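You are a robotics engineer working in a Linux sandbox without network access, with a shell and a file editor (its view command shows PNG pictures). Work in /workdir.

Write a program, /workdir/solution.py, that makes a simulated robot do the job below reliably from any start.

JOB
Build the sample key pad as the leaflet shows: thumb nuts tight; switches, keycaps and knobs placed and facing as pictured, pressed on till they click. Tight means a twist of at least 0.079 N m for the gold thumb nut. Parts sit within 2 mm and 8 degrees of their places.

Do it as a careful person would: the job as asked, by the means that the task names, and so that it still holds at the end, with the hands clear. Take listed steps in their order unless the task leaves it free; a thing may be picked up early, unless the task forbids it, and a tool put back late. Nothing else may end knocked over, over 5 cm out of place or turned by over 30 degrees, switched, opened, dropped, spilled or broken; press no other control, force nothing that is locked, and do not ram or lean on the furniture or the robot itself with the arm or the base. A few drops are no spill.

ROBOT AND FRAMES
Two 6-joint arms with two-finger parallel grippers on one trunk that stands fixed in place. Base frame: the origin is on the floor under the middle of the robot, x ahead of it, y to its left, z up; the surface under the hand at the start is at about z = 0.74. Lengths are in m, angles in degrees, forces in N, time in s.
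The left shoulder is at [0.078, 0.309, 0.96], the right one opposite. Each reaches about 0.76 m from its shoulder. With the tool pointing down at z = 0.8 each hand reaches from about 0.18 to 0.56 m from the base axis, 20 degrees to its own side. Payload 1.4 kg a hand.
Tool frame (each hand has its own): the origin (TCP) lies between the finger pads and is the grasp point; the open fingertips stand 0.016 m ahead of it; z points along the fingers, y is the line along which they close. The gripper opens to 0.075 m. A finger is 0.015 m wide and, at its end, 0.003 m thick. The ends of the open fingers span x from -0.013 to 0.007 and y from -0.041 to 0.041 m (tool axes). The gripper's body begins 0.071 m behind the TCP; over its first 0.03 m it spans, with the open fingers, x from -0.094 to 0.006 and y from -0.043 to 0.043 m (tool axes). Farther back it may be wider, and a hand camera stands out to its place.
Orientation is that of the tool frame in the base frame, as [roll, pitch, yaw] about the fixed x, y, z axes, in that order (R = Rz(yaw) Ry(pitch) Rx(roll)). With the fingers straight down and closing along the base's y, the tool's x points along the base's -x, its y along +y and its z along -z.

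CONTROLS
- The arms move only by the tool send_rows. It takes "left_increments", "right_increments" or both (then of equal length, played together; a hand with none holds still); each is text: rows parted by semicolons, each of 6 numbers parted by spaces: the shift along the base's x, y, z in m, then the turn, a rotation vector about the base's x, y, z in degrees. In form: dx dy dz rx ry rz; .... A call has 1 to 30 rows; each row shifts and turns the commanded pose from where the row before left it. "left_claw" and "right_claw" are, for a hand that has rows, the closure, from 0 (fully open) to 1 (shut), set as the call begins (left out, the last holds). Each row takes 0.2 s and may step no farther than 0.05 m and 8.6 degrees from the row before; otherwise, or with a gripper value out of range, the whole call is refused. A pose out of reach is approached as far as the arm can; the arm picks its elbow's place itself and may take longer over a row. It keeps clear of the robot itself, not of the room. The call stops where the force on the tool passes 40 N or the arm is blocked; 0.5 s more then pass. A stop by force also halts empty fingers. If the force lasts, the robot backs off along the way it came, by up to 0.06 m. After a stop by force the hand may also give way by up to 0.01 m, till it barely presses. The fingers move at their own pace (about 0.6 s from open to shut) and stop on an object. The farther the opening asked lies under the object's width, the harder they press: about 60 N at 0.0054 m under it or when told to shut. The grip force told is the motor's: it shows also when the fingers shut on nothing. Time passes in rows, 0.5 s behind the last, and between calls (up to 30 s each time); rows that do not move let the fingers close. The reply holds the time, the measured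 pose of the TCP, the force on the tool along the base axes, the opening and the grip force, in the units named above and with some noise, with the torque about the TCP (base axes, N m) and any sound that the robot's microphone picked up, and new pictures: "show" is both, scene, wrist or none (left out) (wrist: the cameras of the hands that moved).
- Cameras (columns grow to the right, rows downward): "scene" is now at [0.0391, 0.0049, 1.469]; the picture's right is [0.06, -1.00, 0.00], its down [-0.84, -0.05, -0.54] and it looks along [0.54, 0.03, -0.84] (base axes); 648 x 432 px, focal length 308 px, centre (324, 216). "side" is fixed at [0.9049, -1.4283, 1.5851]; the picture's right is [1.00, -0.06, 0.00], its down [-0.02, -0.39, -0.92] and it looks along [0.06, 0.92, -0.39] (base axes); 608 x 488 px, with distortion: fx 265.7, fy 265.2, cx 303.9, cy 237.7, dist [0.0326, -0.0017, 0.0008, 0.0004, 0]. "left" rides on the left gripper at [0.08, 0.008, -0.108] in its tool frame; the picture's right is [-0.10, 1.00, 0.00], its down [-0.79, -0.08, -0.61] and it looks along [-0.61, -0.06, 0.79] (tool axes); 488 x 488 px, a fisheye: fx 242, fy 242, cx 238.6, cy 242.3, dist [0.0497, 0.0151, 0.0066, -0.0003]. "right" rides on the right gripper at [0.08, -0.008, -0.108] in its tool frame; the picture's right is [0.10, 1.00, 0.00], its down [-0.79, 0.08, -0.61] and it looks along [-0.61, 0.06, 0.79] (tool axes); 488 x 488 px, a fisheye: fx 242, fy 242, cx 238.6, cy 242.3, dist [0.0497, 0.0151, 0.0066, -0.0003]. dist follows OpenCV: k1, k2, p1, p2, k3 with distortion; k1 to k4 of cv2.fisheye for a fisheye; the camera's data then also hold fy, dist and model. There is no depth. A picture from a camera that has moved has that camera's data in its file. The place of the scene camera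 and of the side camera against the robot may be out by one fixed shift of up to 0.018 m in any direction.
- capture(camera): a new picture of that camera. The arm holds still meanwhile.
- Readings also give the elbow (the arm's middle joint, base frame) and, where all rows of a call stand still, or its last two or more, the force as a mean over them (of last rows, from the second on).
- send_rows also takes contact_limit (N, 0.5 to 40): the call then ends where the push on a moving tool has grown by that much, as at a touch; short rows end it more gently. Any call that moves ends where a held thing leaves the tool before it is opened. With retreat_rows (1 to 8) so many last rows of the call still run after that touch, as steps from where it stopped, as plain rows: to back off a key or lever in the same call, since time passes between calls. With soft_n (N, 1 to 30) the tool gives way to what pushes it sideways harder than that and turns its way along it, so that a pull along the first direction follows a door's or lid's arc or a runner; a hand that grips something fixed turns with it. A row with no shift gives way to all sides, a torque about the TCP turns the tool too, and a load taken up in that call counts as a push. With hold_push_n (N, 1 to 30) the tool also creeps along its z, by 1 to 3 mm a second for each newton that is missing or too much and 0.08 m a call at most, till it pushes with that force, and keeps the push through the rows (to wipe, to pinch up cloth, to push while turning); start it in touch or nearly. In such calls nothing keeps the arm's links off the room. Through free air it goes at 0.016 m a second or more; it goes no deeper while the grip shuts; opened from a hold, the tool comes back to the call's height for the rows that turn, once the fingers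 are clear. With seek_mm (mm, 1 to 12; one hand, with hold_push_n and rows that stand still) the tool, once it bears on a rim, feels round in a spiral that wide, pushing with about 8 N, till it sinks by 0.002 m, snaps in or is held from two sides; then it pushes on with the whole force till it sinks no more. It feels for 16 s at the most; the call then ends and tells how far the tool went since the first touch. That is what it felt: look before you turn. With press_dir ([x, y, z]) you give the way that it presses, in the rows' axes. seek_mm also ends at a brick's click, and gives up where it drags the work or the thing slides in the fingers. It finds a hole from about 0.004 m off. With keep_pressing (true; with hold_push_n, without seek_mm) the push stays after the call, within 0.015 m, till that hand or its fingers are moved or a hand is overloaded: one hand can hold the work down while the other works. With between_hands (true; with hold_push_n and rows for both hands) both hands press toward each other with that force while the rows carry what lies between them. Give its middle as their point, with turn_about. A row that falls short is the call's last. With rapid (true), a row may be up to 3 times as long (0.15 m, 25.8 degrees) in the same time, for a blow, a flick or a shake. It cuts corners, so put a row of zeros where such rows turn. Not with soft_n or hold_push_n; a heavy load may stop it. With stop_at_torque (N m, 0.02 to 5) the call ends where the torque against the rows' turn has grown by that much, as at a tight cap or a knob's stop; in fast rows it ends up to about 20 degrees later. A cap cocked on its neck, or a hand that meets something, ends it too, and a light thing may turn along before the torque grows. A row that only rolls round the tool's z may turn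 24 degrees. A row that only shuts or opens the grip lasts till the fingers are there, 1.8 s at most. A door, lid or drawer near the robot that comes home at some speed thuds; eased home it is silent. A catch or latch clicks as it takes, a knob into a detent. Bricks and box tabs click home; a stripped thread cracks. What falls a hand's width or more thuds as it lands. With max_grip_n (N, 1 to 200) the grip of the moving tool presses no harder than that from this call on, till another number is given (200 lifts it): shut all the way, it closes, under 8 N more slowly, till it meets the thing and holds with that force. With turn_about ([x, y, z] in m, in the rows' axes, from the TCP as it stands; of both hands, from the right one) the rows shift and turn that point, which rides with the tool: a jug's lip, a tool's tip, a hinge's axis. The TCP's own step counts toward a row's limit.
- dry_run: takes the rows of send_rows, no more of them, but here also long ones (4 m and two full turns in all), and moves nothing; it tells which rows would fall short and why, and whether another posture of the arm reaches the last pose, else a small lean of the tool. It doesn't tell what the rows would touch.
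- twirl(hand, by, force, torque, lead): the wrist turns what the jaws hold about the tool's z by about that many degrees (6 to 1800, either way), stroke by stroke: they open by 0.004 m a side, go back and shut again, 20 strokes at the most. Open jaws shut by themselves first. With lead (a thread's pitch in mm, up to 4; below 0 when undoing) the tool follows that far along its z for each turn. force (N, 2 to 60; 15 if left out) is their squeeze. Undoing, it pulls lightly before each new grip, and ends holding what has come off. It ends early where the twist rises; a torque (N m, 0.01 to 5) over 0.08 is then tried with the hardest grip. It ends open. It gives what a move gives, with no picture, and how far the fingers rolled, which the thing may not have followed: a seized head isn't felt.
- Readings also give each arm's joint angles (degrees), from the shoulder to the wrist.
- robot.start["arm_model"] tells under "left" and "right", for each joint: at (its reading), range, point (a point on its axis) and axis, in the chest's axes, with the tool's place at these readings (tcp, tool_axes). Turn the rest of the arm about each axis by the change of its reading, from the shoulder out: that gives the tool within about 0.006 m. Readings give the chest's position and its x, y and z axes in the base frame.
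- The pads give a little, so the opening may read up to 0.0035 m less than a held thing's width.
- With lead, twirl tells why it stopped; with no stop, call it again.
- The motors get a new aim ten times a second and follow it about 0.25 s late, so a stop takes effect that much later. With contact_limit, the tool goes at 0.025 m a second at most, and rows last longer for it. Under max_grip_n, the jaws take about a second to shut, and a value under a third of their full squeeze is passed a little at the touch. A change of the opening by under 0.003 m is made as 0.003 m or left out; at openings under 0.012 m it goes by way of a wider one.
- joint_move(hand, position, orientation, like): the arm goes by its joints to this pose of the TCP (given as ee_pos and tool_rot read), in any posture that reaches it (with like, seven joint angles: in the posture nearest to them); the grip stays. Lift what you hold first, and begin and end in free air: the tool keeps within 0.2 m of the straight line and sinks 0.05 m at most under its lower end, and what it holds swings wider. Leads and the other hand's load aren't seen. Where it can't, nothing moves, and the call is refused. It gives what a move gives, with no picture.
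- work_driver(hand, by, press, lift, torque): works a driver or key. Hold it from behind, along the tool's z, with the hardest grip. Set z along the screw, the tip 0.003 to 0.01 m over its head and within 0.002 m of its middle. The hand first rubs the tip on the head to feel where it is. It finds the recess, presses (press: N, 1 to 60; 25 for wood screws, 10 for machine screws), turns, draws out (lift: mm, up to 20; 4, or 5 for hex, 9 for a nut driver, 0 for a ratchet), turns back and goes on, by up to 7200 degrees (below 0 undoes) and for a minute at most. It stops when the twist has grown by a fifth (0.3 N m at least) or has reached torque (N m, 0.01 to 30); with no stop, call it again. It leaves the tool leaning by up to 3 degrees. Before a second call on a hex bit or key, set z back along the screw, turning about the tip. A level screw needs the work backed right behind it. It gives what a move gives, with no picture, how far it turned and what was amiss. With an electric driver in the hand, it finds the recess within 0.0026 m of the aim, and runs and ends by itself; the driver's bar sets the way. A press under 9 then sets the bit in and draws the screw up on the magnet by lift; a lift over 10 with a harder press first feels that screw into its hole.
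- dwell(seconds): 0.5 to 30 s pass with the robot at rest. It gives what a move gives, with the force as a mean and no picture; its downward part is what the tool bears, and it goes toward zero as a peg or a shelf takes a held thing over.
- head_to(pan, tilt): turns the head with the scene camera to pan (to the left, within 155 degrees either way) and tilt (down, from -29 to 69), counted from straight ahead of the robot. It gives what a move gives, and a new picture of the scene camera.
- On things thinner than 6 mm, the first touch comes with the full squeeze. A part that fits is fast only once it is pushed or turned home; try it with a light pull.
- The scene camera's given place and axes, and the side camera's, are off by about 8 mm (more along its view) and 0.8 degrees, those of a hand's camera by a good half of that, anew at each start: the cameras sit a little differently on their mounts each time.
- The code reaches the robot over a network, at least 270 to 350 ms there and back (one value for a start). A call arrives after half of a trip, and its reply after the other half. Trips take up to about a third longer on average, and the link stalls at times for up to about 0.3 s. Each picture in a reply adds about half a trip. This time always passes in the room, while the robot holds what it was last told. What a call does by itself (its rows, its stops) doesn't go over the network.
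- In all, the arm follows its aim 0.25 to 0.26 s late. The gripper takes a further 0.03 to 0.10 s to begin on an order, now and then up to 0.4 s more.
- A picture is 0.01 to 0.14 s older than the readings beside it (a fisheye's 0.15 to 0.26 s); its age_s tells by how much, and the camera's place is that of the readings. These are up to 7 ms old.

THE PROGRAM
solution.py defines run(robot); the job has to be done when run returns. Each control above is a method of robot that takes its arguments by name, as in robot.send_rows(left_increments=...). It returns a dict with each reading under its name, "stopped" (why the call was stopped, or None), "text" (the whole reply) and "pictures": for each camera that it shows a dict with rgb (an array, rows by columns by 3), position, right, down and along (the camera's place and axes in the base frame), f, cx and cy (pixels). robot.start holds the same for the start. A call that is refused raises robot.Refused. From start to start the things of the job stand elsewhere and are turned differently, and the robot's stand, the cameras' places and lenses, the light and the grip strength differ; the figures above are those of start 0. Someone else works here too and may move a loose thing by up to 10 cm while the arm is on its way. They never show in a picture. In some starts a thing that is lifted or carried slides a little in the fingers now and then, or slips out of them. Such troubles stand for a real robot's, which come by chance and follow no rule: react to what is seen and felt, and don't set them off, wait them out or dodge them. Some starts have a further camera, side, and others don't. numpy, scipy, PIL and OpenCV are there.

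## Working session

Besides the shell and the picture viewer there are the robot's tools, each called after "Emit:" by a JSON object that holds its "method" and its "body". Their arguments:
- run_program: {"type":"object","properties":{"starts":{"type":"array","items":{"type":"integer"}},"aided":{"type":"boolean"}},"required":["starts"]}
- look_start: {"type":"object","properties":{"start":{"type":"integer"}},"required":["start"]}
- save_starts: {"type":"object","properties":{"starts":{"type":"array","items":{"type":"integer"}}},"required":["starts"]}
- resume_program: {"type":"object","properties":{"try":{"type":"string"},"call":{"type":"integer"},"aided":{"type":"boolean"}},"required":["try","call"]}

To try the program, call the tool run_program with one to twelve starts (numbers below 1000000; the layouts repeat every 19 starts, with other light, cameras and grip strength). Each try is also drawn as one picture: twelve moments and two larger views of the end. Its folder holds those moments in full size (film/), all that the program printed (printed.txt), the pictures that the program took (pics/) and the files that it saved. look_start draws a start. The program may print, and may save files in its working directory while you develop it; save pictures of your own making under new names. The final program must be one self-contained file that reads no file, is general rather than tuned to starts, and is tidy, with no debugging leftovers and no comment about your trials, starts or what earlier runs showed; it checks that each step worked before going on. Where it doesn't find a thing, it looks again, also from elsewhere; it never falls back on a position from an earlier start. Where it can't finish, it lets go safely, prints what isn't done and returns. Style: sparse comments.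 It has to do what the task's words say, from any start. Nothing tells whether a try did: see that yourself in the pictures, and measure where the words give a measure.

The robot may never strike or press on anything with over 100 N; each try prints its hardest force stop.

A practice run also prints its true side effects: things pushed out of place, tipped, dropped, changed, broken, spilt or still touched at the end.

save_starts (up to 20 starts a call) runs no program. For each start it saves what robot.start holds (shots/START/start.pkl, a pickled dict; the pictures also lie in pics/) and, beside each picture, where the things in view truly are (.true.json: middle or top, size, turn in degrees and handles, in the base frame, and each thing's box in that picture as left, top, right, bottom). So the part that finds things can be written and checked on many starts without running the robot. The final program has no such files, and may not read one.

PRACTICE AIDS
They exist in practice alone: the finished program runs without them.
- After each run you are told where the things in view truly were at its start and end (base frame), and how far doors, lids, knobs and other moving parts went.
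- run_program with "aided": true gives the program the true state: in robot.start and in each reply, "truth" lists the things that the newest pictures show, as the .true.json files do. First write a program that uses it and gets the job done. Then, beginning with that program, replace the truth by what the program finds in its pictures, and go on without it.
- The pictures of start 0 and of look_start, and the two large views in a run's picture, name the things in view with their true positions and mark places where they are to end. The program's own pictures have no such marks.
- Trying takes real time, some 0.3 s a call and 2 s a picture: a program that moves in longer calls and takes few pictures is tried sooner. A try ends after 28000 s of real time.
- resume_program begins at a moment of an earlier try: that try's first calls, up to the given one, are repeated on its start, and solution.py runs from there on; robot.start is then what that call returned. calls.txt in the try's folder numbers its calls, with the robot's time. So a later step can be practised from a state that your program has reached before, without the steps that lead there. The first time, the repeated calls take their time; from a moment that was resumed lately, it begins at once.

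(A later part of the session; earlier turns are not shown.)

```bash
cd /workdir; sed -n 1,700p solution.py
```

```text
from collections import namedtuple
from functools import lru_cache
from itertools import islice, product

import cv2
import numpy as np
from scipy.spatial.transform import Rotation

MM = 1e-3
UP = np.array([0., 0., 1.])
TABLE = 0.74


def turn(w):
    t = np.sqrt(np.dot(w, w))
    if t < 1e-12:
        return np.eye(3)
    K = np.array([[0, -w[2], w[1]], [w[2], 0, -w[0]], [-w[1], w[0], 0]]) / t
    return np.eye(3) + np.sin(t) * K + (1 - np.cos(t)) * K @ K


def rotvec(R):
    return Rotation.from_matrix(R).as_rotvec()


def rx(deg):
    return turn([np.radians(deg), 0, 0])


def ry(deg):
    return turn([0, np.radians(deg), 0])


def rz(deg):
    return turn([0, 0, np.radians(deg)])


def pose(p=(0, 0, 0), R=np.eye(3)):
    T = np.eye(4)
    T[:3, :3], T[:3, 3] = R, p
    return T


def inv(T):
    return pose(-T[:3, :3].T @ T[:3, 3], T[:3, :3].T)


def carry(T, X):
    return np.asarray(X) @ T[:3, :3].T + T[:3, 3]


def nudge(T, d):
    """T moved by d = (shift, rotation vector) in its own axes."""
    return T @ pose(d[:3], turn(d[3:]))


def offset(A, B):
    """The d for which nudge(A, d) is B."""
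    D = inv(A) @ B
    return np.r_[D[:3, 3], rotvec(D[:3, :3])]


def unit(v):
    v = np.asarray(v, float)
    return v / np.maximum(np.linalg.norm(v, axis=-1, keepdims=True), 1e-12)


def yaw_of(T):
    return np.degrees(np.arctan2(T[1, 0], T[0, 0]))


def tilt_of(T):
    return np.degrees(np.arccos(np.clip(T[2, 2], -1, 1)))


def wrap(degrees):
    return (degrees + 180) % 360 - 180


def lifted(T, dz):
    return pose(dz * UP) @ T


def close(A, B, mm, degrees):
    d = offset(A, B)
    return np.linalg.norm(d[:3]) < mm * MM and np.linalg.norm(d[3:]) < np.radians(degrees)


def apart(a, b):
    """The distance of two points as seen from above."""
    return np.hypot(a[0] - b[0], a[1] - b[1])


# ---------------------------------------------------------------- shapes (drawn in mm)

def square(a, b=None, x=0, y=0):
    b = a if b is None else b
    return np.array([[-a, -b], [a, -b], [a, b], [-a, b]]) / 2 + [x, y]


def circle(d, x=0, y=0, n=24):
    t = np.arange(n) * 2 * np.pi / n
    return d / 2 * np.c_[np.cos(t), np.sin(t)] + [x, y]


def rounded(a, b, r):
    arc = circle(2 * r, n=12)
    return np.vstack([arc[np.arange(k, k + 4) % 12] + c
                      for k, c in zip((6, 9, 0, 3), square(a - 2 * r, b - 2 * r))])


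class Shape:
    """Points along the edges of a thing, and the convex solids that hide what lies behind it."""

    def __init__(self, step=2):
        self.step, self.solids = step * MM, []
        self.points, self.along, self.face1, self.face2 = (np.zeros((0, 3)) for _ in range(4))
        self.smooth = np.zeros(0, bool)

    def edge(self, a, b, face1, face2, smooth=False):
        n = max(1, round(np.linalg.norm(b - a) / self.step))
        self.points = np.vstack([self.points, a + np.outer((np.arange(n) + .5) / n, b - a)])
        self.along = np.vstack([self.along, np.tile(unit(b - a), (n, 1))])
        self.face1 = np.vstack([self.face1, np.tile(face1, (n, 1))])
        self.face2 = np.vstack([self.face2, np.tile(face2, (n, 1))])
        self.smooth = np.r_[self.smooth, np.full(n, smooth)]

    def loft(self, *rings, smooth=False, edges=True, solid=True, soft=()):
        """A convex body through (height, outline) rings; soft rings show only in silhouette."""
        V = [np.c_[ring, np.full(len(ring), z)] * MM for z, ring in rings]
        n = len(V[0])
        sides = [unit(np.cross(np.roll(a, -1, 0) - a, b - a)) for a, b in zip(V, V[1:])]
        faces = [np.tile(-UP, (n, 1))] + sides + [np.tile(UP, (n, 1))]
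        for k, v in enumerate(V if edges else []):
            for i in range(n):
                self.edge(v[i], v[(i + 1) % n], faces[k][i], faces[k + 1][i], k in soft)
                if k:
                    self.edge(V[k - 1][i], v[i], sides[k - 1][i - 1], sides[k - 1][i], smooth)
        if solid:
            normals, corners = np.vstack(sides + [UP, -UP]), np.vstack(V)
            self.solids.append((normals, (corners @ normals.T).max(0), corners))
        return self

    def prism(self, z0, z1, outline, **kw):
        return self.loft((z0, outline), (z1, outline), **kw)

    def mark(self, z, outline, face=UP):
        v = np.c_[outline, np.full(len(outline), z)] * MM
        for i in range(len(v)):
            self.edge(v[i - 1], v[i], face, face)
        return self

    def add(self, other, T=np.eye(4)):
        R = T[:3, :3]
        self.points = np.vstack([self.points, carry(T, other.points)])
        for name in ('along', 'face1', 'face2'):
            setattr(self, name, np.vstack([getattr(self, name), getattr(other, name) @ R.T]))
        self.smooth = np.r_[self.smooth, other.smooth]
        self.solids += moved(other.solids, T)
        return self

    def corners(self):
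        return np.vstack([s[2] for s in self.solids])


def moved(solids, T):
    R = T[:3, :3]
    return [(A @ R.T, b + A @ R.T @ T[:3, 3], carry(T, V)) for A, b, V in solids]


def hidden(solids, X, grow=0.):
    """Which points X the solids hide from the origin."""
    out, rays = np.zeros(len(X), bool), unit(X)
    for A, b, V in solids:
        axis = unit(V.mean(0))
        cone = np.arccos((unit(V) @ axis).min()) + .05
        i = np.flatnonzero(~out & (rays @ axis > np.cos(cone)))
        slope = X[i] @ A.T
        t = (b + grow) / np.where(np.abs(slope) < 1e-12, 1e-12, slope)
        out[i] = np.where(slope < 0, t, 0).max(1).clip(0) < np.where(slope >= 0, t, 1).min(1).clip(None, 1)
    return out


def depths(solids, X, grow):
    """How far along each ray X each solid is met, if at all."""
    out = []
    for A, b, _ in solids:
        slope = X @ A.T + 1e-12
        t = (b + grow) / slope
        enter, leave = np.where(slope < 0, t, 0).max(1), np.where(slope > 0, t, 9).min(1)
        out.append(np.where(enter < leave, enter, np.inf))
    return np.array(out)


STUDS, SHAFTS, MARKS = (-85, 85), (28, 56), -16.5
KEYS = tuple(-58 + 19.05 * k for k in range(4))
DECK, RAILS, STUD_TOP = 12, 16, 30
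BOARD_THICK, PLATE_THICK, SHAFT_TOP = 1.6, 5, 19.6
PLATE_TOP = RAILS + BOARD_THICK + PLATE_THICK


def base_shape():
    s = Shape().prism(2, DECK, rounded(189.4, 49.8, 5), smooth=True)
    for x in STUDS:
        s.prism(DECK, RAILS, square(140, 5, 0, np.sign(x) * 14))
        s.prism(DECK, RAILS, circle(9.5, x, n=6))
        s.prism(RAILS, STUD_TOP - .5, circle(4, x, n=12), smooth=True)
    return s.mark(DECK, square(60, 6.2, -50, -21.9))


def board_shape():
    s = Shape().prism(0, BOARD_THICK, square(186, 44), soft=(0,))
    for x in STUDS:
        s.mark(BOARD_THICK, circle(4.7, x, n=8)).mark(BOARD_THICK, circle(9.4, x, n=16))
    for x in KEYS:
        s.mark(BOARD_THICK, circle(3.5, x, n=8)).mark(BOARD_THICK, circle(8.2, x, n=16))
    for x in SHAFTS:
        s.prism(BOARD_THICK, 7.6, square(12, x=x))
        s.prism(7.6, SHAFT_TOP - .5, circle(5.9, x, n=12), smooth=True)
    return s


def plate_shape():
    s = Shape().prism(0, PLATE_THICK, square(188, 46), solid=False)
    holes = sorted([(x, 4.6) for x in STUDS] + [(x, 14.3) for x in KEYS] + [(x, 14.7) for x in SHAFTS])
    for x, size in holes:
        s.mark(PLATE_THICK, square(size, x=x) if size > 5 else circle(size, x, n=8))
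    for x in KEYS:
        s.mark(PLATE_THICK, square(14, 7, x, MARKS))
    ends = [-94] + [x + side * size / 2 for x, size in holes for side in (-1, 1)] + [94]
    bars = [square(b - a, 16, (a + b) / 2) for a, b in zip(ends[::2], ends[1::2])]
    bars += [square(188, 15.8, 0, side * 15.1) for side in (-1, 1)]
    bars += [square(6, 6, x, side * 5.3) for x in STUDS for side in (-1, 1)]
    for bar in bars:
        s.prism(0, PLATE_THICK, bar, edges=False)
    return s


def switch_shape():
    s = Shape(1).prism(0, 4, square(13.7))
    s.loft((4, square(15.4)), (8.7, square(15.4)), (10.8, square(13.6)), soft=(1,))
    return s.prism(10.8, 14.7, square(4, 1.3)).prism(10.8, 14.7, square(1.3, 4))


def cap_shape():
    return Shape(1).loft((0, square(17.9)), (7, square(17.9)), (10.3, square(14.5)), soft=(1,))


def nut_shape():
    return Shape(1).prism(0, 13.6, circle(13.5, n=32), smooth=True)


def knob_shape():
    return Shape(1).loft((0, circle(18, n=40)), (15.2, circle(17.9, n=40)), (16, circle(16.2, n=40)),
                         smooth=True, soft=(1,))


def hand_shape(width, edges=False):
    """The fingers at this opening, and the gripper's body, in the tool frame."""
    s = Shape(1)
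    for side in (-1, 1):
        def ring(z, far, near, thick):
            return z, square(near - far, thick, (near + far) / 2, side * (width / MM + thick) / 2)
        knee, root = ring(-10.8, -25.6, 6.5, 7.6), ring(-30, -32.7, 7.1, 14.8)
        s.loft(knee, ring(16, -5.3, 6.5, 2.7), edges=edges, smooth=True, soft=(0, 1))
        s.loft(root, knee, edges=False).loft(ring(-66, -80, 10, 34), root, edges=False)
    return s.prism(-200, -55, square(108, 150, -42), edges=False)


SHAPES = dict(base=base_shape(), board=board_shape(), plate=plate_shape(), switch=switch_shape(),
              cap=cap_shape(), nut=nut_shape(), knob=knob_shape())


# ---------------------------------------------------------------- pictures

GAMMA = 1.5


def spread(shift, tilt, yaw=None, height=None):
    """Standard deviations of a pose: mm, and degrees."""
    return np.r_[np.array([shift, shift, shift if height is None else height]) * MM,
                 np.radians([tilt, tilt, tilt if yaw is None else yaw])]


class Fit:
    def __init__(self, T, info=np.zeros((6, 6)), quality=0., count=0):
        self.T, self.info, self.quality, self.count = T, info, quality, count


@lru_cache(2)
def softened(view):
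    """The picture for finding edges in: its light evened out and its faint colours strengthened."""
    rgb = view.rgb * np.float32(view.gain / 130)
    rgb += 1.2 * cv2.GaussianBlur(rgb - rgb.mean(2, keepdims=True), (0, 0), .6)
    return cv2.GaussianBlur(rgb.clip(0) ** GAMMA, (0, 0), .6)


@lru_cache(2)
def slopes(view, blur):
    g = cv2.GaussianBlur(view.rgb * np.float32(view.gain), (0, 0), blur) * (blur / 8)
    return cv2.Sobel(g, cv2.CV_32F, 1, 0), cv2.Sobel(g, cv2.CV_32F, 0, 1)


@lru_cache(2)
def smoothed(view):
    return cv2.GaussianBlur(np.float32(view.rgb), (0, 0), .6) + 4


def haze(rgb):
    """The variance of the blur (square pixels), by how much more blur flattens the strongest edges."""
    fine, coarse = (np.hypot(*np.gradient(cv2.GaussianBlur(rgb.mean(2, np.float32), (0, 0), blur)))[100:420, 100:390]
                    for blur in (.85, 2.1))
    strong = coarse > np.percentile(coarse, 98.5)
    gain = max(np.percentile(fine[strong] / coarse[strong], 80), 1.2) ** 2
    return (2.1 ** 2 - .85 ** 2 * gain) / (gain - 1)


class View:
    """A picture of a hand camera. Poses here are in the camera's frame."""

    def __init__(self, picture):
        rgb = np.ascontiguousarray(picture['rgb'])
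        sharpen = np.clip(1.3 * (haze(rgb) - .5), 0, 1.3)
        self.rgb = cv2.addWeighted(rgb, 1 + sharpen, cv2.GaussianBlur(rgb, (0, 0), 1), -sharpen, 0)
        self.f = np.array([picture['f'], picture.get('fy', picture['f'])])
        self.centre = np.array([picture['cx'], picture['cy']])
        self.dist = np.asarray(picture.get('dist', np.zeros(4)))
        axes = np.array([picture[k] for k in ('right', 'down', 'along')]).T
        self.told = pose(picture['position'], Rotation.from_matrix(axes).as_matrix())
        self.size = np.array(self.rgb.shape[1::-1])
        self.gain = 130 / max(np.median(self.rgb[20:200, 120:370, 1]), 30)

    @property
    def eye(self):
        return self.arm.camera(self.q)

    def stretch(self, t):
        k, t2 = self.dist, t * t
        return t * (1 + t2 * (k[0] + t2 * (k[1] + t2 * (k[2] + t2 * k[3]))))

    def project(self, X):
        r = np.maximum(np.hypot(X[..., 0], X[..., 1]), 1e-12)
        return self.centre + self.f * X[..., :2] * (self.stretch(np.arctan2(r, X[..., 2])) / r)[..., None]

    def rays(self, uv):
        p = (np.asarray(uv, float) - self.centre) / self.f
        angles = np.linspace(0, 1.4, 500)
        t = np.interp(np.linalg.norm(p, axis=-1), self.stretch(angles), angles)[..., None]
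        return np.concatenate([unit(p) * np.sin(t), np.cos(t)], -1)

    def inside(self, uv, margin=4):
        return ((uv > margin) & (uv < self.size - 1 - margin)).all(-1) & \
            (np.linalg.norm((uv - self.centre) / self.f, axis=-1) < 1.12)

    def sample(self, image, uv, how=cv2.INTER_LINEAR):
        uv = uv.astype(np.float32)
        return cv2.remap(image, uv[..., 0], uv[..., 1], how, borderMode=cv2.BORDER_REPLICATE)

    def visible(self, shape, T, blockers):
        eye = unit(inv(T)[:3, 3] - shape.points)
        a, b = (eye * shape.face1).sum(1), (eye * shape.face2).sum(1)
        i = np.flatnonzero(np.where(shape.smooth, a * b < 0, np.maximum(a, b) > .08))
        i = i[self.inside(self.project(carry(T, shape.points[i])))]
        i = i[~hidden(blockers, carry(T, shape.points[i]), .7 * MM)]
        return i[~hidden(moved(shape.solids, T), carry(T, shape.points[i]), -.1 * MM)]

    def outline(self, shape, T, i):
        """Pixels, edge normals and the pixels' derivatives by the pose."""
        P = shape.points[i]
        moves = [shape.along[i]] + [np.broadcast_to(e, P.shape) for e in np.eye(3)] + \
            [np.cross(e, P) for e in np.eye(3)]
        uv = self.project(carry(T, P))
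        d = (self.project(carry(T, P + 1e-5 * np.array(moves))) - uv) / 1e-5
        return uv, unit(d[0])[:, ::-1] * [-1, 1], d[1:].transpose(1, 2, 0)

    def nearest_edges(self, uv, normal, reach):
        steps = np.arange(-reach - 1, reach + 1.01, .5)
        line = uv[:, None] + steps[:, None] * normal[:, None]
        side = (normal[:, ::-1] * [-1, 1])[:, None]
        profile = sum(self.sample(softened(self), line + k * side, cv2.INTER_CUBIC) for k in (-1, 0, 1)) / 3
        slope = np.linalg.norm(profile[:, 2:] - profile[:, :-2], axis=2)
        strength = slope[:, 1:-1] * 130 / GAMMA / (profile[:, 2:-2].max(2).clip(0) + .1) ** (1 - 1 / GAMMA)
        peak = (slope[:, 1:-1] >= slope[:, :-2]) & (slope[:, 1:-1] > slope[:, 2:])
        score = peak * np.minimum(strength, 25) * np.exp(-.5 * (steps[2:-2] / (.6 * reach)) ** 2)
        row, j = np.arange(len(uv)), score.argmax(1)
        a, b, c = (slope[row, j + k] for k in range(3))
        weight = peak[row, j] * np.clip((strength[row, j] - 3) / 10, 0, 1)
        return steps[j + 2] + (.25 * (a - c) / np.minimum(a - 2 * b + c, -1e-9)).clip(-.3, .3), weight

    def refine(self, shape, T, prior, sigma, blockers, reaches=(3, 2, 1.5, 1.5)):
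        stiff = np.diag(1 / sigma ** 2)
        for k, reach in enumerate(reaches):
            if k % 2 == 0:
                i = self.visible(shape, T, blockers)
            if len(i) < 12:
                return Fit(T)
            uv, normal, J = self.outline(shape, T, i)
            J = np.einsum('na,nak->nk', normal, J)
            gap, sure = self.nearest_edges(uv, normal, reach)
            d, off = np.zeros(6), offset(prior, T)
            for _ in range(4):
                w = sure / (1 + ((gap - J @ d) / (.3 * reach)) ** 2) ** 2 / .4 ** 2
                info = (J.T * w) @ J
                d = np.linalg.solve(info + stiff, (J.T * w) @ gap - stiff @ off)
            T = nudge(T, d)
        hits = sure * np.exp(-.5 * ((gap - J @ d) / .5) ** 2)
        return Fit(T, info, float(hits.mean()), len(i))

    def guesses(self, shape, T, sigma, blockers, keep):
        """The poses about T whose edges best fall on the picture's."""
        i = self.visible(shape, T, blockers)
        if len(i) < 12:
            return []
        rng = np.random.default_rng(0)
        uv, normal, J = self.outline(shape, T, rng.permutation(i)[:120])
        normal = normal.astype(np.float32)
        J = (J * sigma).astype(np.float32)
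        swing = np.sqrt((J ** 2).sum(1).mean(0))
        best = np.zeros((1, 6))
        for blur, jitter in ((2., np.ones(6) * 1.2), (2., 2.5 / swing), (1., 1.2 / swing), (1., .7 / swing)):
            jitter = np.minimum(jitter, 1.2 if len(best) == 1 else .6)
            count = 1200 if len(best) == 1 else 20
            d = np.vstack([best, np.repeat(best, count, 0) + rng.normal(size=(len(best) * count, 6)) * jitter])
            at = uv + (J.reshape(-1, 6) @ d.T.astype(np.float32)).T.reshape(len(d), -1, 2)
            gx, gy = (self.sample(g, at, cv2.INTER_NEAREST) for g in slopes(self, blur))
            across = gx * normal[:, :1] + gy * normal[:, 1:]
            score = np.sqrt(np.einsum('abc,abc->ab', across, across)).clip(0, 12).mean(1)
            best = d[np.argsort(-score + .03 * (d ** 2).sum(1))[:30]]
        apart = []
        for d in best:
            if all(np.linalg.norm((d - e) * swing) > 1.5 for e in apart):
                apart.append(d)
        return [nudge(T, d * sigma) for d in apart[:keep]]

    def locate(self, shape, T, sigma, blockers, keep=3):
        """The best fit of the shape near T, which is known to within sigma."""
        starts = [T] + self.guesses(shape, T, sigma, blockers, keep)
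        fits = [self.refine(shape, S, T, sigma, blockers) for S in starts]
        return max(fits, key=lambda f: f.quality - .004 * ((offset(T, f.T) / sigma) ** 2).sum())


# ---------------------------------------------------------------- arms

JOINTS = [0, 1, 3, 4, 5, 6]
DOWN = np.diag([-1., 1., -1.])
TIP = np.array([2, 0, 16]) * MM
OPEN = 0.075
BODY = np.array([[-44, 0, -165], [76, 0, -117], [-94, 45, -70], [-94, -45, -70], [0, 70, -70], [0, -70, -70]]) * MM
CAL_SIGMA = np.r_[np.radians([1.5, 1.5, 2, 4, 2, 2.5]), np.radians([3, 3, 5]), [3 * MM] * 3, np.radians([.5] * 3)]
LAG = np.radians([.2, .6, .33, .15, .37, .33])
STIFFNESS = np.array([80., 80, 80, 10, 10, 10])


def facing(heading, pitch=0, roll=0):
    """Fingers down, the camera behind them as seen along the heading; pitch swings them forward."""
    return rz(heading) @ ry(-pitch) @ rx(roll) @ DOWN


class Stuck(Exception):
    """A step did not work out."""


class Arm:
    """Joint angles are as read; tool and camera poses are the true ones, by the calibration."""

    def __init__(self, robot, side):
        self.robot, self.side, self.sign = robot, side, 1 if side == 'left' else -1
        start = robot.start
        model, chest = start['arm_model'][side], np.array(start['chest position'])
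        self.home, self.limits = np.radians(model['at'])[JOINTS], np.radians(model['range'])[JOINTS]
        self.pivots, self.axes = np.array(model['point'])[JOINTS] + chest, unit(np.array(model['axis'])[JOINTS])
        self.flange = pose(model['tcp'] + chest, Rotation.from_matrix(np.transpose(model['tool_axes'])).as_matrix())
        self.stopped, self.adrift, self.clicks = False, False, 0
        self.read(start)
        self.mount = inv(self.chain(self.q)[0]) @ View(start['pictures'][side]).told
        self.grip = inv(self.mount)
        self.cal = np.zeros(15)
        self.held = self.hold = self.taken = None
        self.believe(self.q)

    def chain(self, q):
        R, t, pivots, axes = np.eye(3), np.zeros(3), np.zeros((6, 3)), np.zeros((6, 3))
        for j in range(6):
            pivots[j], axes[j] = R @ self.pivots[j] + t, R @ self.axes[j]
            R = R @ turn(self.axes[j] * (q[j] - self.home[j]))
            t = pivots[j] - R @ self.pivots[j]
        return pose(t, R) @ self.flange, pivots, axes

    def levers(self, q):
        """How gravity loads the shoulder, the elbow and the wrist."""
        T, pivots, axes = self.chain(q)
        return np.cross(axes[1:4], carry(T, [-.03, 0, -.1]) - pivots[1:4])[:, 2] + [.3, .2, 0]

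    def bent(self, q, levers=None):
        return q + self.cal[:6] + np.r_[0, self.cal[6:9] * (self.levers(q) if levers is None else levers), 0, 0]

    def camera(self, q):
        return nudge(self.chain(self.bent(q))[0] @ self.mount, self.cal[9:])

    def tool(self, q=None):
        return self.camera(self.q if q is None else q) @ self.grip

    def nominal(self, T, q):
        """Joint angles near q that put the uncalibrated tool at T, or None."""
        q = q.copy()
        for _ in range(25):
            now, pivots, axes = self.chain(q)
            error = np.r_[T[:3, 3] - now[:3, 3], rotvec(T[:3, :3] @ now[:3, :3].T)]
            if np.abs(error).max() < 1e-6:
                return q
            J = np.vstack([np.cross(axes, now[:3, 3] - pivots).T, axes.T])
            step = np.linalg.solve(J.T @ J + 1e-7 * np.eye(6), J.T @ error)
            q += step * min(1, .5 / np.abs(step).max())
            q[2] = max(q[2], np.radians(16))
        return None

    def solve(self, T, seed=None):
        """Joint angles that put the true tool at T, or None."""
        goal = T @ inv(nudge(self.mount, self.cal[9:]) @ self.grip)
        if seed is None:
            wrist = carry(goal, BODY[0]) - self.pivots[0]
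            heading = np.arctan2(wrist[1], wrist[0])
            local = turn(-heading * UP) @ goal[:3, :3]
            roll = np.arctan2(local[1, 0], local[1, 1])
            seed = np.r_[-self.sign * heading, np.radians([40, 70, 55, 90]), self.sign * -roll]
        bent = self.nominal(goal, seed)
        if bent is None:
            return None
        q = bent - self.cal[:6]
        for _ in range(2):
            q = q + bent - self.bent(q)
        return q

    def slack(self, q):
        """Degrees to the nearest joint limit or to the stretched elbow."""
        return np.degrees(min((q - self.limits[:, 0]).min(), (self.limits[:, 1] - q).min(), q[2] - np.radians(18)))

    def within(self, q):
        return np.clip(q, *(self.limits + [.005, -.005]).T)

    def may_reach(self, T):
        """Whether the hand at T is clear of the bench and the stand, and not plainly too far off or turned too far."""
        body = carry(T, BODY)
        wrist = body[0] - self.pivots[0]
        at_stand = (body[:, 0] < np.where(BODY[:, 0] > 0, .219, .195)) & (body[:, 2] < .9)
        return body[:, 2].min() > TABLE + .021 and not at_stand.any() and \
            np.hypot(*wrist[:2]) < .615 and unit(wrist[:2]) @ unit(T[1::-1, 1] * [1, -1]) > -.8

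    def reaches(self, T, margin=5):
        """The joint angles for T if it is safely within reach."""
        q = self.solve(T) if self.may_reach(T) else None
        return q if q is not None and self.slack(q) > margin else None

    def read(self, reply):
        self.reply, name = reply, self.side + '_'
        q = np.radians(reply[name + 'joint angles'])[JOINTS]
        T, pivots, axes = self.chain(q)
        R = Rotation.from_euler('xyz', reply[name + 'tool_rot'], degrees=True).as_matrix()
        J = np.vstack([np.cross(axes, T[:3, 3] - pivots).T * 15, axes.T, np.eye(6)])
        error = np.r_[(reply[name + 'ee_pos'] - T[:3, 3]) * 15, rotvec(R @ T[:3, :3].T), np.zeros(6)]
        self.q = q + np.linalg.lstsq(J, error, rcond=None)[0]
        self.width, self.force = reply[name + 'width'], np.array(reply[name + 'ft_force'])
        self.listen(reply)

    def listen(self, reply):
        """A push fit snaps as it goes home and pops as it comes off."""
        heard = ' '.join(line for line in reply.get('text', '').splitlines() if 'heard' in line)
        self.clicks += heard.count('snap') - heard.count('pop')

    def send(self, commands, claw=None, **options):
        """Play joint-space commands as rows."""
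        commands, rows, pace = self.within(commands), [], 3 if options.get('rapid') else 1
        for q in commands:
            T = self.chain(q)[0]
            while True:
                step = np.r_[(T - self.aim)[:3, 3], np.degrees(rotvec(T[:3, :3] @ self.aim[:3, :3].T))]
                n = int(max(np.linalg.norm(step[:3]) / .048, np.linalg.norm(step[3:]) / 8.4) / pace) + 1
                step = np.r_[(step[:3] / n).round(4), (step[3:] / n).round(2)]  # the robot keeps no more digits
                self.aim = pose(self.aim[:3, 3] + step[:3], turn(np.radians(step[3:])) @ self.aim[:3, :3])
                rows.append(' '.join('%.4f' % v for v in step))
                if n == 1:
                    break
        self.command = commands[-1].copy()
        if claw is not None:
            options[self.side + '_claw'] = float(np.clip(1 - claw / OPEN, 0, 1))
        for k in range(0, len(rows), 30):
            options[self.side + '_increments'] = ';'.join(rows[k:k + 30])
            self.read(self.robot.send_rows(**options))
            self.stopped = bool(self.reply['stopped']) or 'out of reach' in self.reply['text']
            if self.stopped:
                return self.resync()

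    def believe(self, command):
        self.command, self.aim = command.copy(), self.chain(command)[0]

    def resync(self):
        """A stop leaves the commanded pose unknown: command the present one outright."""
        q = self.within(self.q)
        T = self.chain(q)[0]
        angles = Rotation.from_matrix(T[:3, :3]).as_euler('xyz', degrees=True)
        try:
            self.read(self.robot.joint_move(hand=self.side, position=T[:3, 3].round(4).tolist(),
                                            orientation=angles.round(2).tolist(),
                                            like=np.degrees(np.insert(q, 2, 0)).round(1).tolist()))
            self.adrift = False
        except self.robot.Refused:
            self.adrift = True
        self.believe(q)

    def path(self, q, T, step):
        """Joint angles on a way from q to T that does not dip under the straight line; fast ones ease in and out."""
        goal = self.solve(T)
        if goal is None or self.slack(goal) < 0:
            raise Stuck('the %s arm cannot reach there' % self.side)
        now, far = self.tool(q), np.degrees(np.abs(goal - q).max())
        d = offset(now, T)
        fast = step > .01
        n = int((1 + .3 * fast) * max(np.linalg.norm(d[:3]) / step, far / 7)) + 1 + fast
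        shares, way = np.arange(1, n) / n, []
        for s in (1 - np.cos(np.pi * shares)) / 2 if fast else shares:
            between = q + s * (goal - q)
            S = nudge(now, s * d) if far < 25 else self.tool(between)
            S[2, 3] = max(S[2, 3], now[2, 3] + s * (T[2, 3] - now[2, 3]))
            better = self.solve(S, between)
            way.append(between if better is None or self.slack(better) < 0 else better)
        return way + [goal]

    def lead(self, way):
        """Commands that run ahead of the way by what friction holds each joint back."""
        commands, last, play = [], self.q, np.zeros(6)
        for q in way:
            play = np.clip(play + (q - last) / np.radians(.25), -1, 1)
            commands.append(q + play * LAG)
            if self.held and self.held.spec.weight:
                commands[-1] -= self.load(q, carry(self.tool(q), self.hold[:3, 3]), self.held.spec.weight)
            last = q
        return commands

    def go(self, *poses, step=.04, **options):
        way = [self.q]
        for T in poses:
            way += self.path(way[-1], T, step)
        commands = self.lead(way[1:])
        self.send(commands + commands[-1:], **options)
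        if self.stopped:
            raise Stuck('the %s arm was stopped on its way' % self.side)
        if step > .01 and self.adrift:
            self.resync()
            self.send(self.lead(way[-1:]) * 2)
        if step > .01 and np.abs(self.q - way[-1]).max() > np.radians(1.5):
            self.read(self.robot.dwell(seconds=.5))

    def load(self, q, point, force):
        """What to add to the command q for the soft joints to push down at the point with this force."""
        _, pivots, axes = self.chain(self.bent(q))
        return np.cross(axes, point - pivots)[:, 2] * -force / STIFFNESS

    def press(self, point, force):
        """Bear down from where the hand stands."""
        dq = self.load(self.q, point, force)
        goal = self.q + dq + LAG * [0, 1, 1, 0, 0, 0] * np.sign(dq)
        self.send([self.command + s * (goal - self.command) for s in (.25, .5, .75, 1, 1, 1)])

    def relax(self):
        """Take the push off gently, so that the hand does not spring back."""
        steps = 2 + int(np.abs(self.command - self.q)[:3].max() > np.radians(2)) * 4
        self.send([self.q + (1 - s) ** 2 * (self.command - self.q) for s in np.linspace(0, 1, steps + 1)[1:]])

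    def spin(self, start, axis, first, last, push, step, wait=0, **options):
        """Turn the tool, which stood at start, about the upright through axis, pushing down."""
        way = [self.q]
        for angle in np.linspace(first, last, int(abs(last - first) / step) + 2)[1:]:
            q = self.solve(pose(axis, rz(angle)) @ pose(-axis) @ start, way[-1])
            if q is None or self.slack(q) < 0:
                raise Stuck('the %s wrist cannot turn there' % self.side)
            way.append(q)
        commands = [c + self.load(c, axis, push) for c in self.lead(way[1:])]
        self.send([self.q] * wait + commands, **options)

    def bearing(self, point):
        return np.degrees(np.arctan2(*(point[:2] - self.pivots[0, :2])[::-1]))

    def viewpoint(self, point, swing, lean=0, height=.23):
        """A pose within reach that has the point in the clear part of the picture, or None."""
        bearing = self.bearing(point)
        for more in range(0, 50, 5):
            R = rz(bearing) @ ry(-lean - more) @ facing(swing * self.sign)
            sight = R @ unit([-.17, 0, 1])
            T = pose(point + sight * height / sight[2] - R @ self.mount[:3, 3], R)
            if self.reaches(T) is not None:
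                return T
        return None

    def above(self, T, height):
        """T raised to the height, and drawn in toward the shoulder as far as need be."""
        S = lifted(T, max(0, height - T[2, 3]))
        inward = unit((self.pivots[0] - T[:3, 3]) * [1, 1, 0])
        for k in range(12):
            if self.reaches(pose(k * .01 * inward) @ S, 2) is not None:
                return pose(k * .01 * inward) @ S
```

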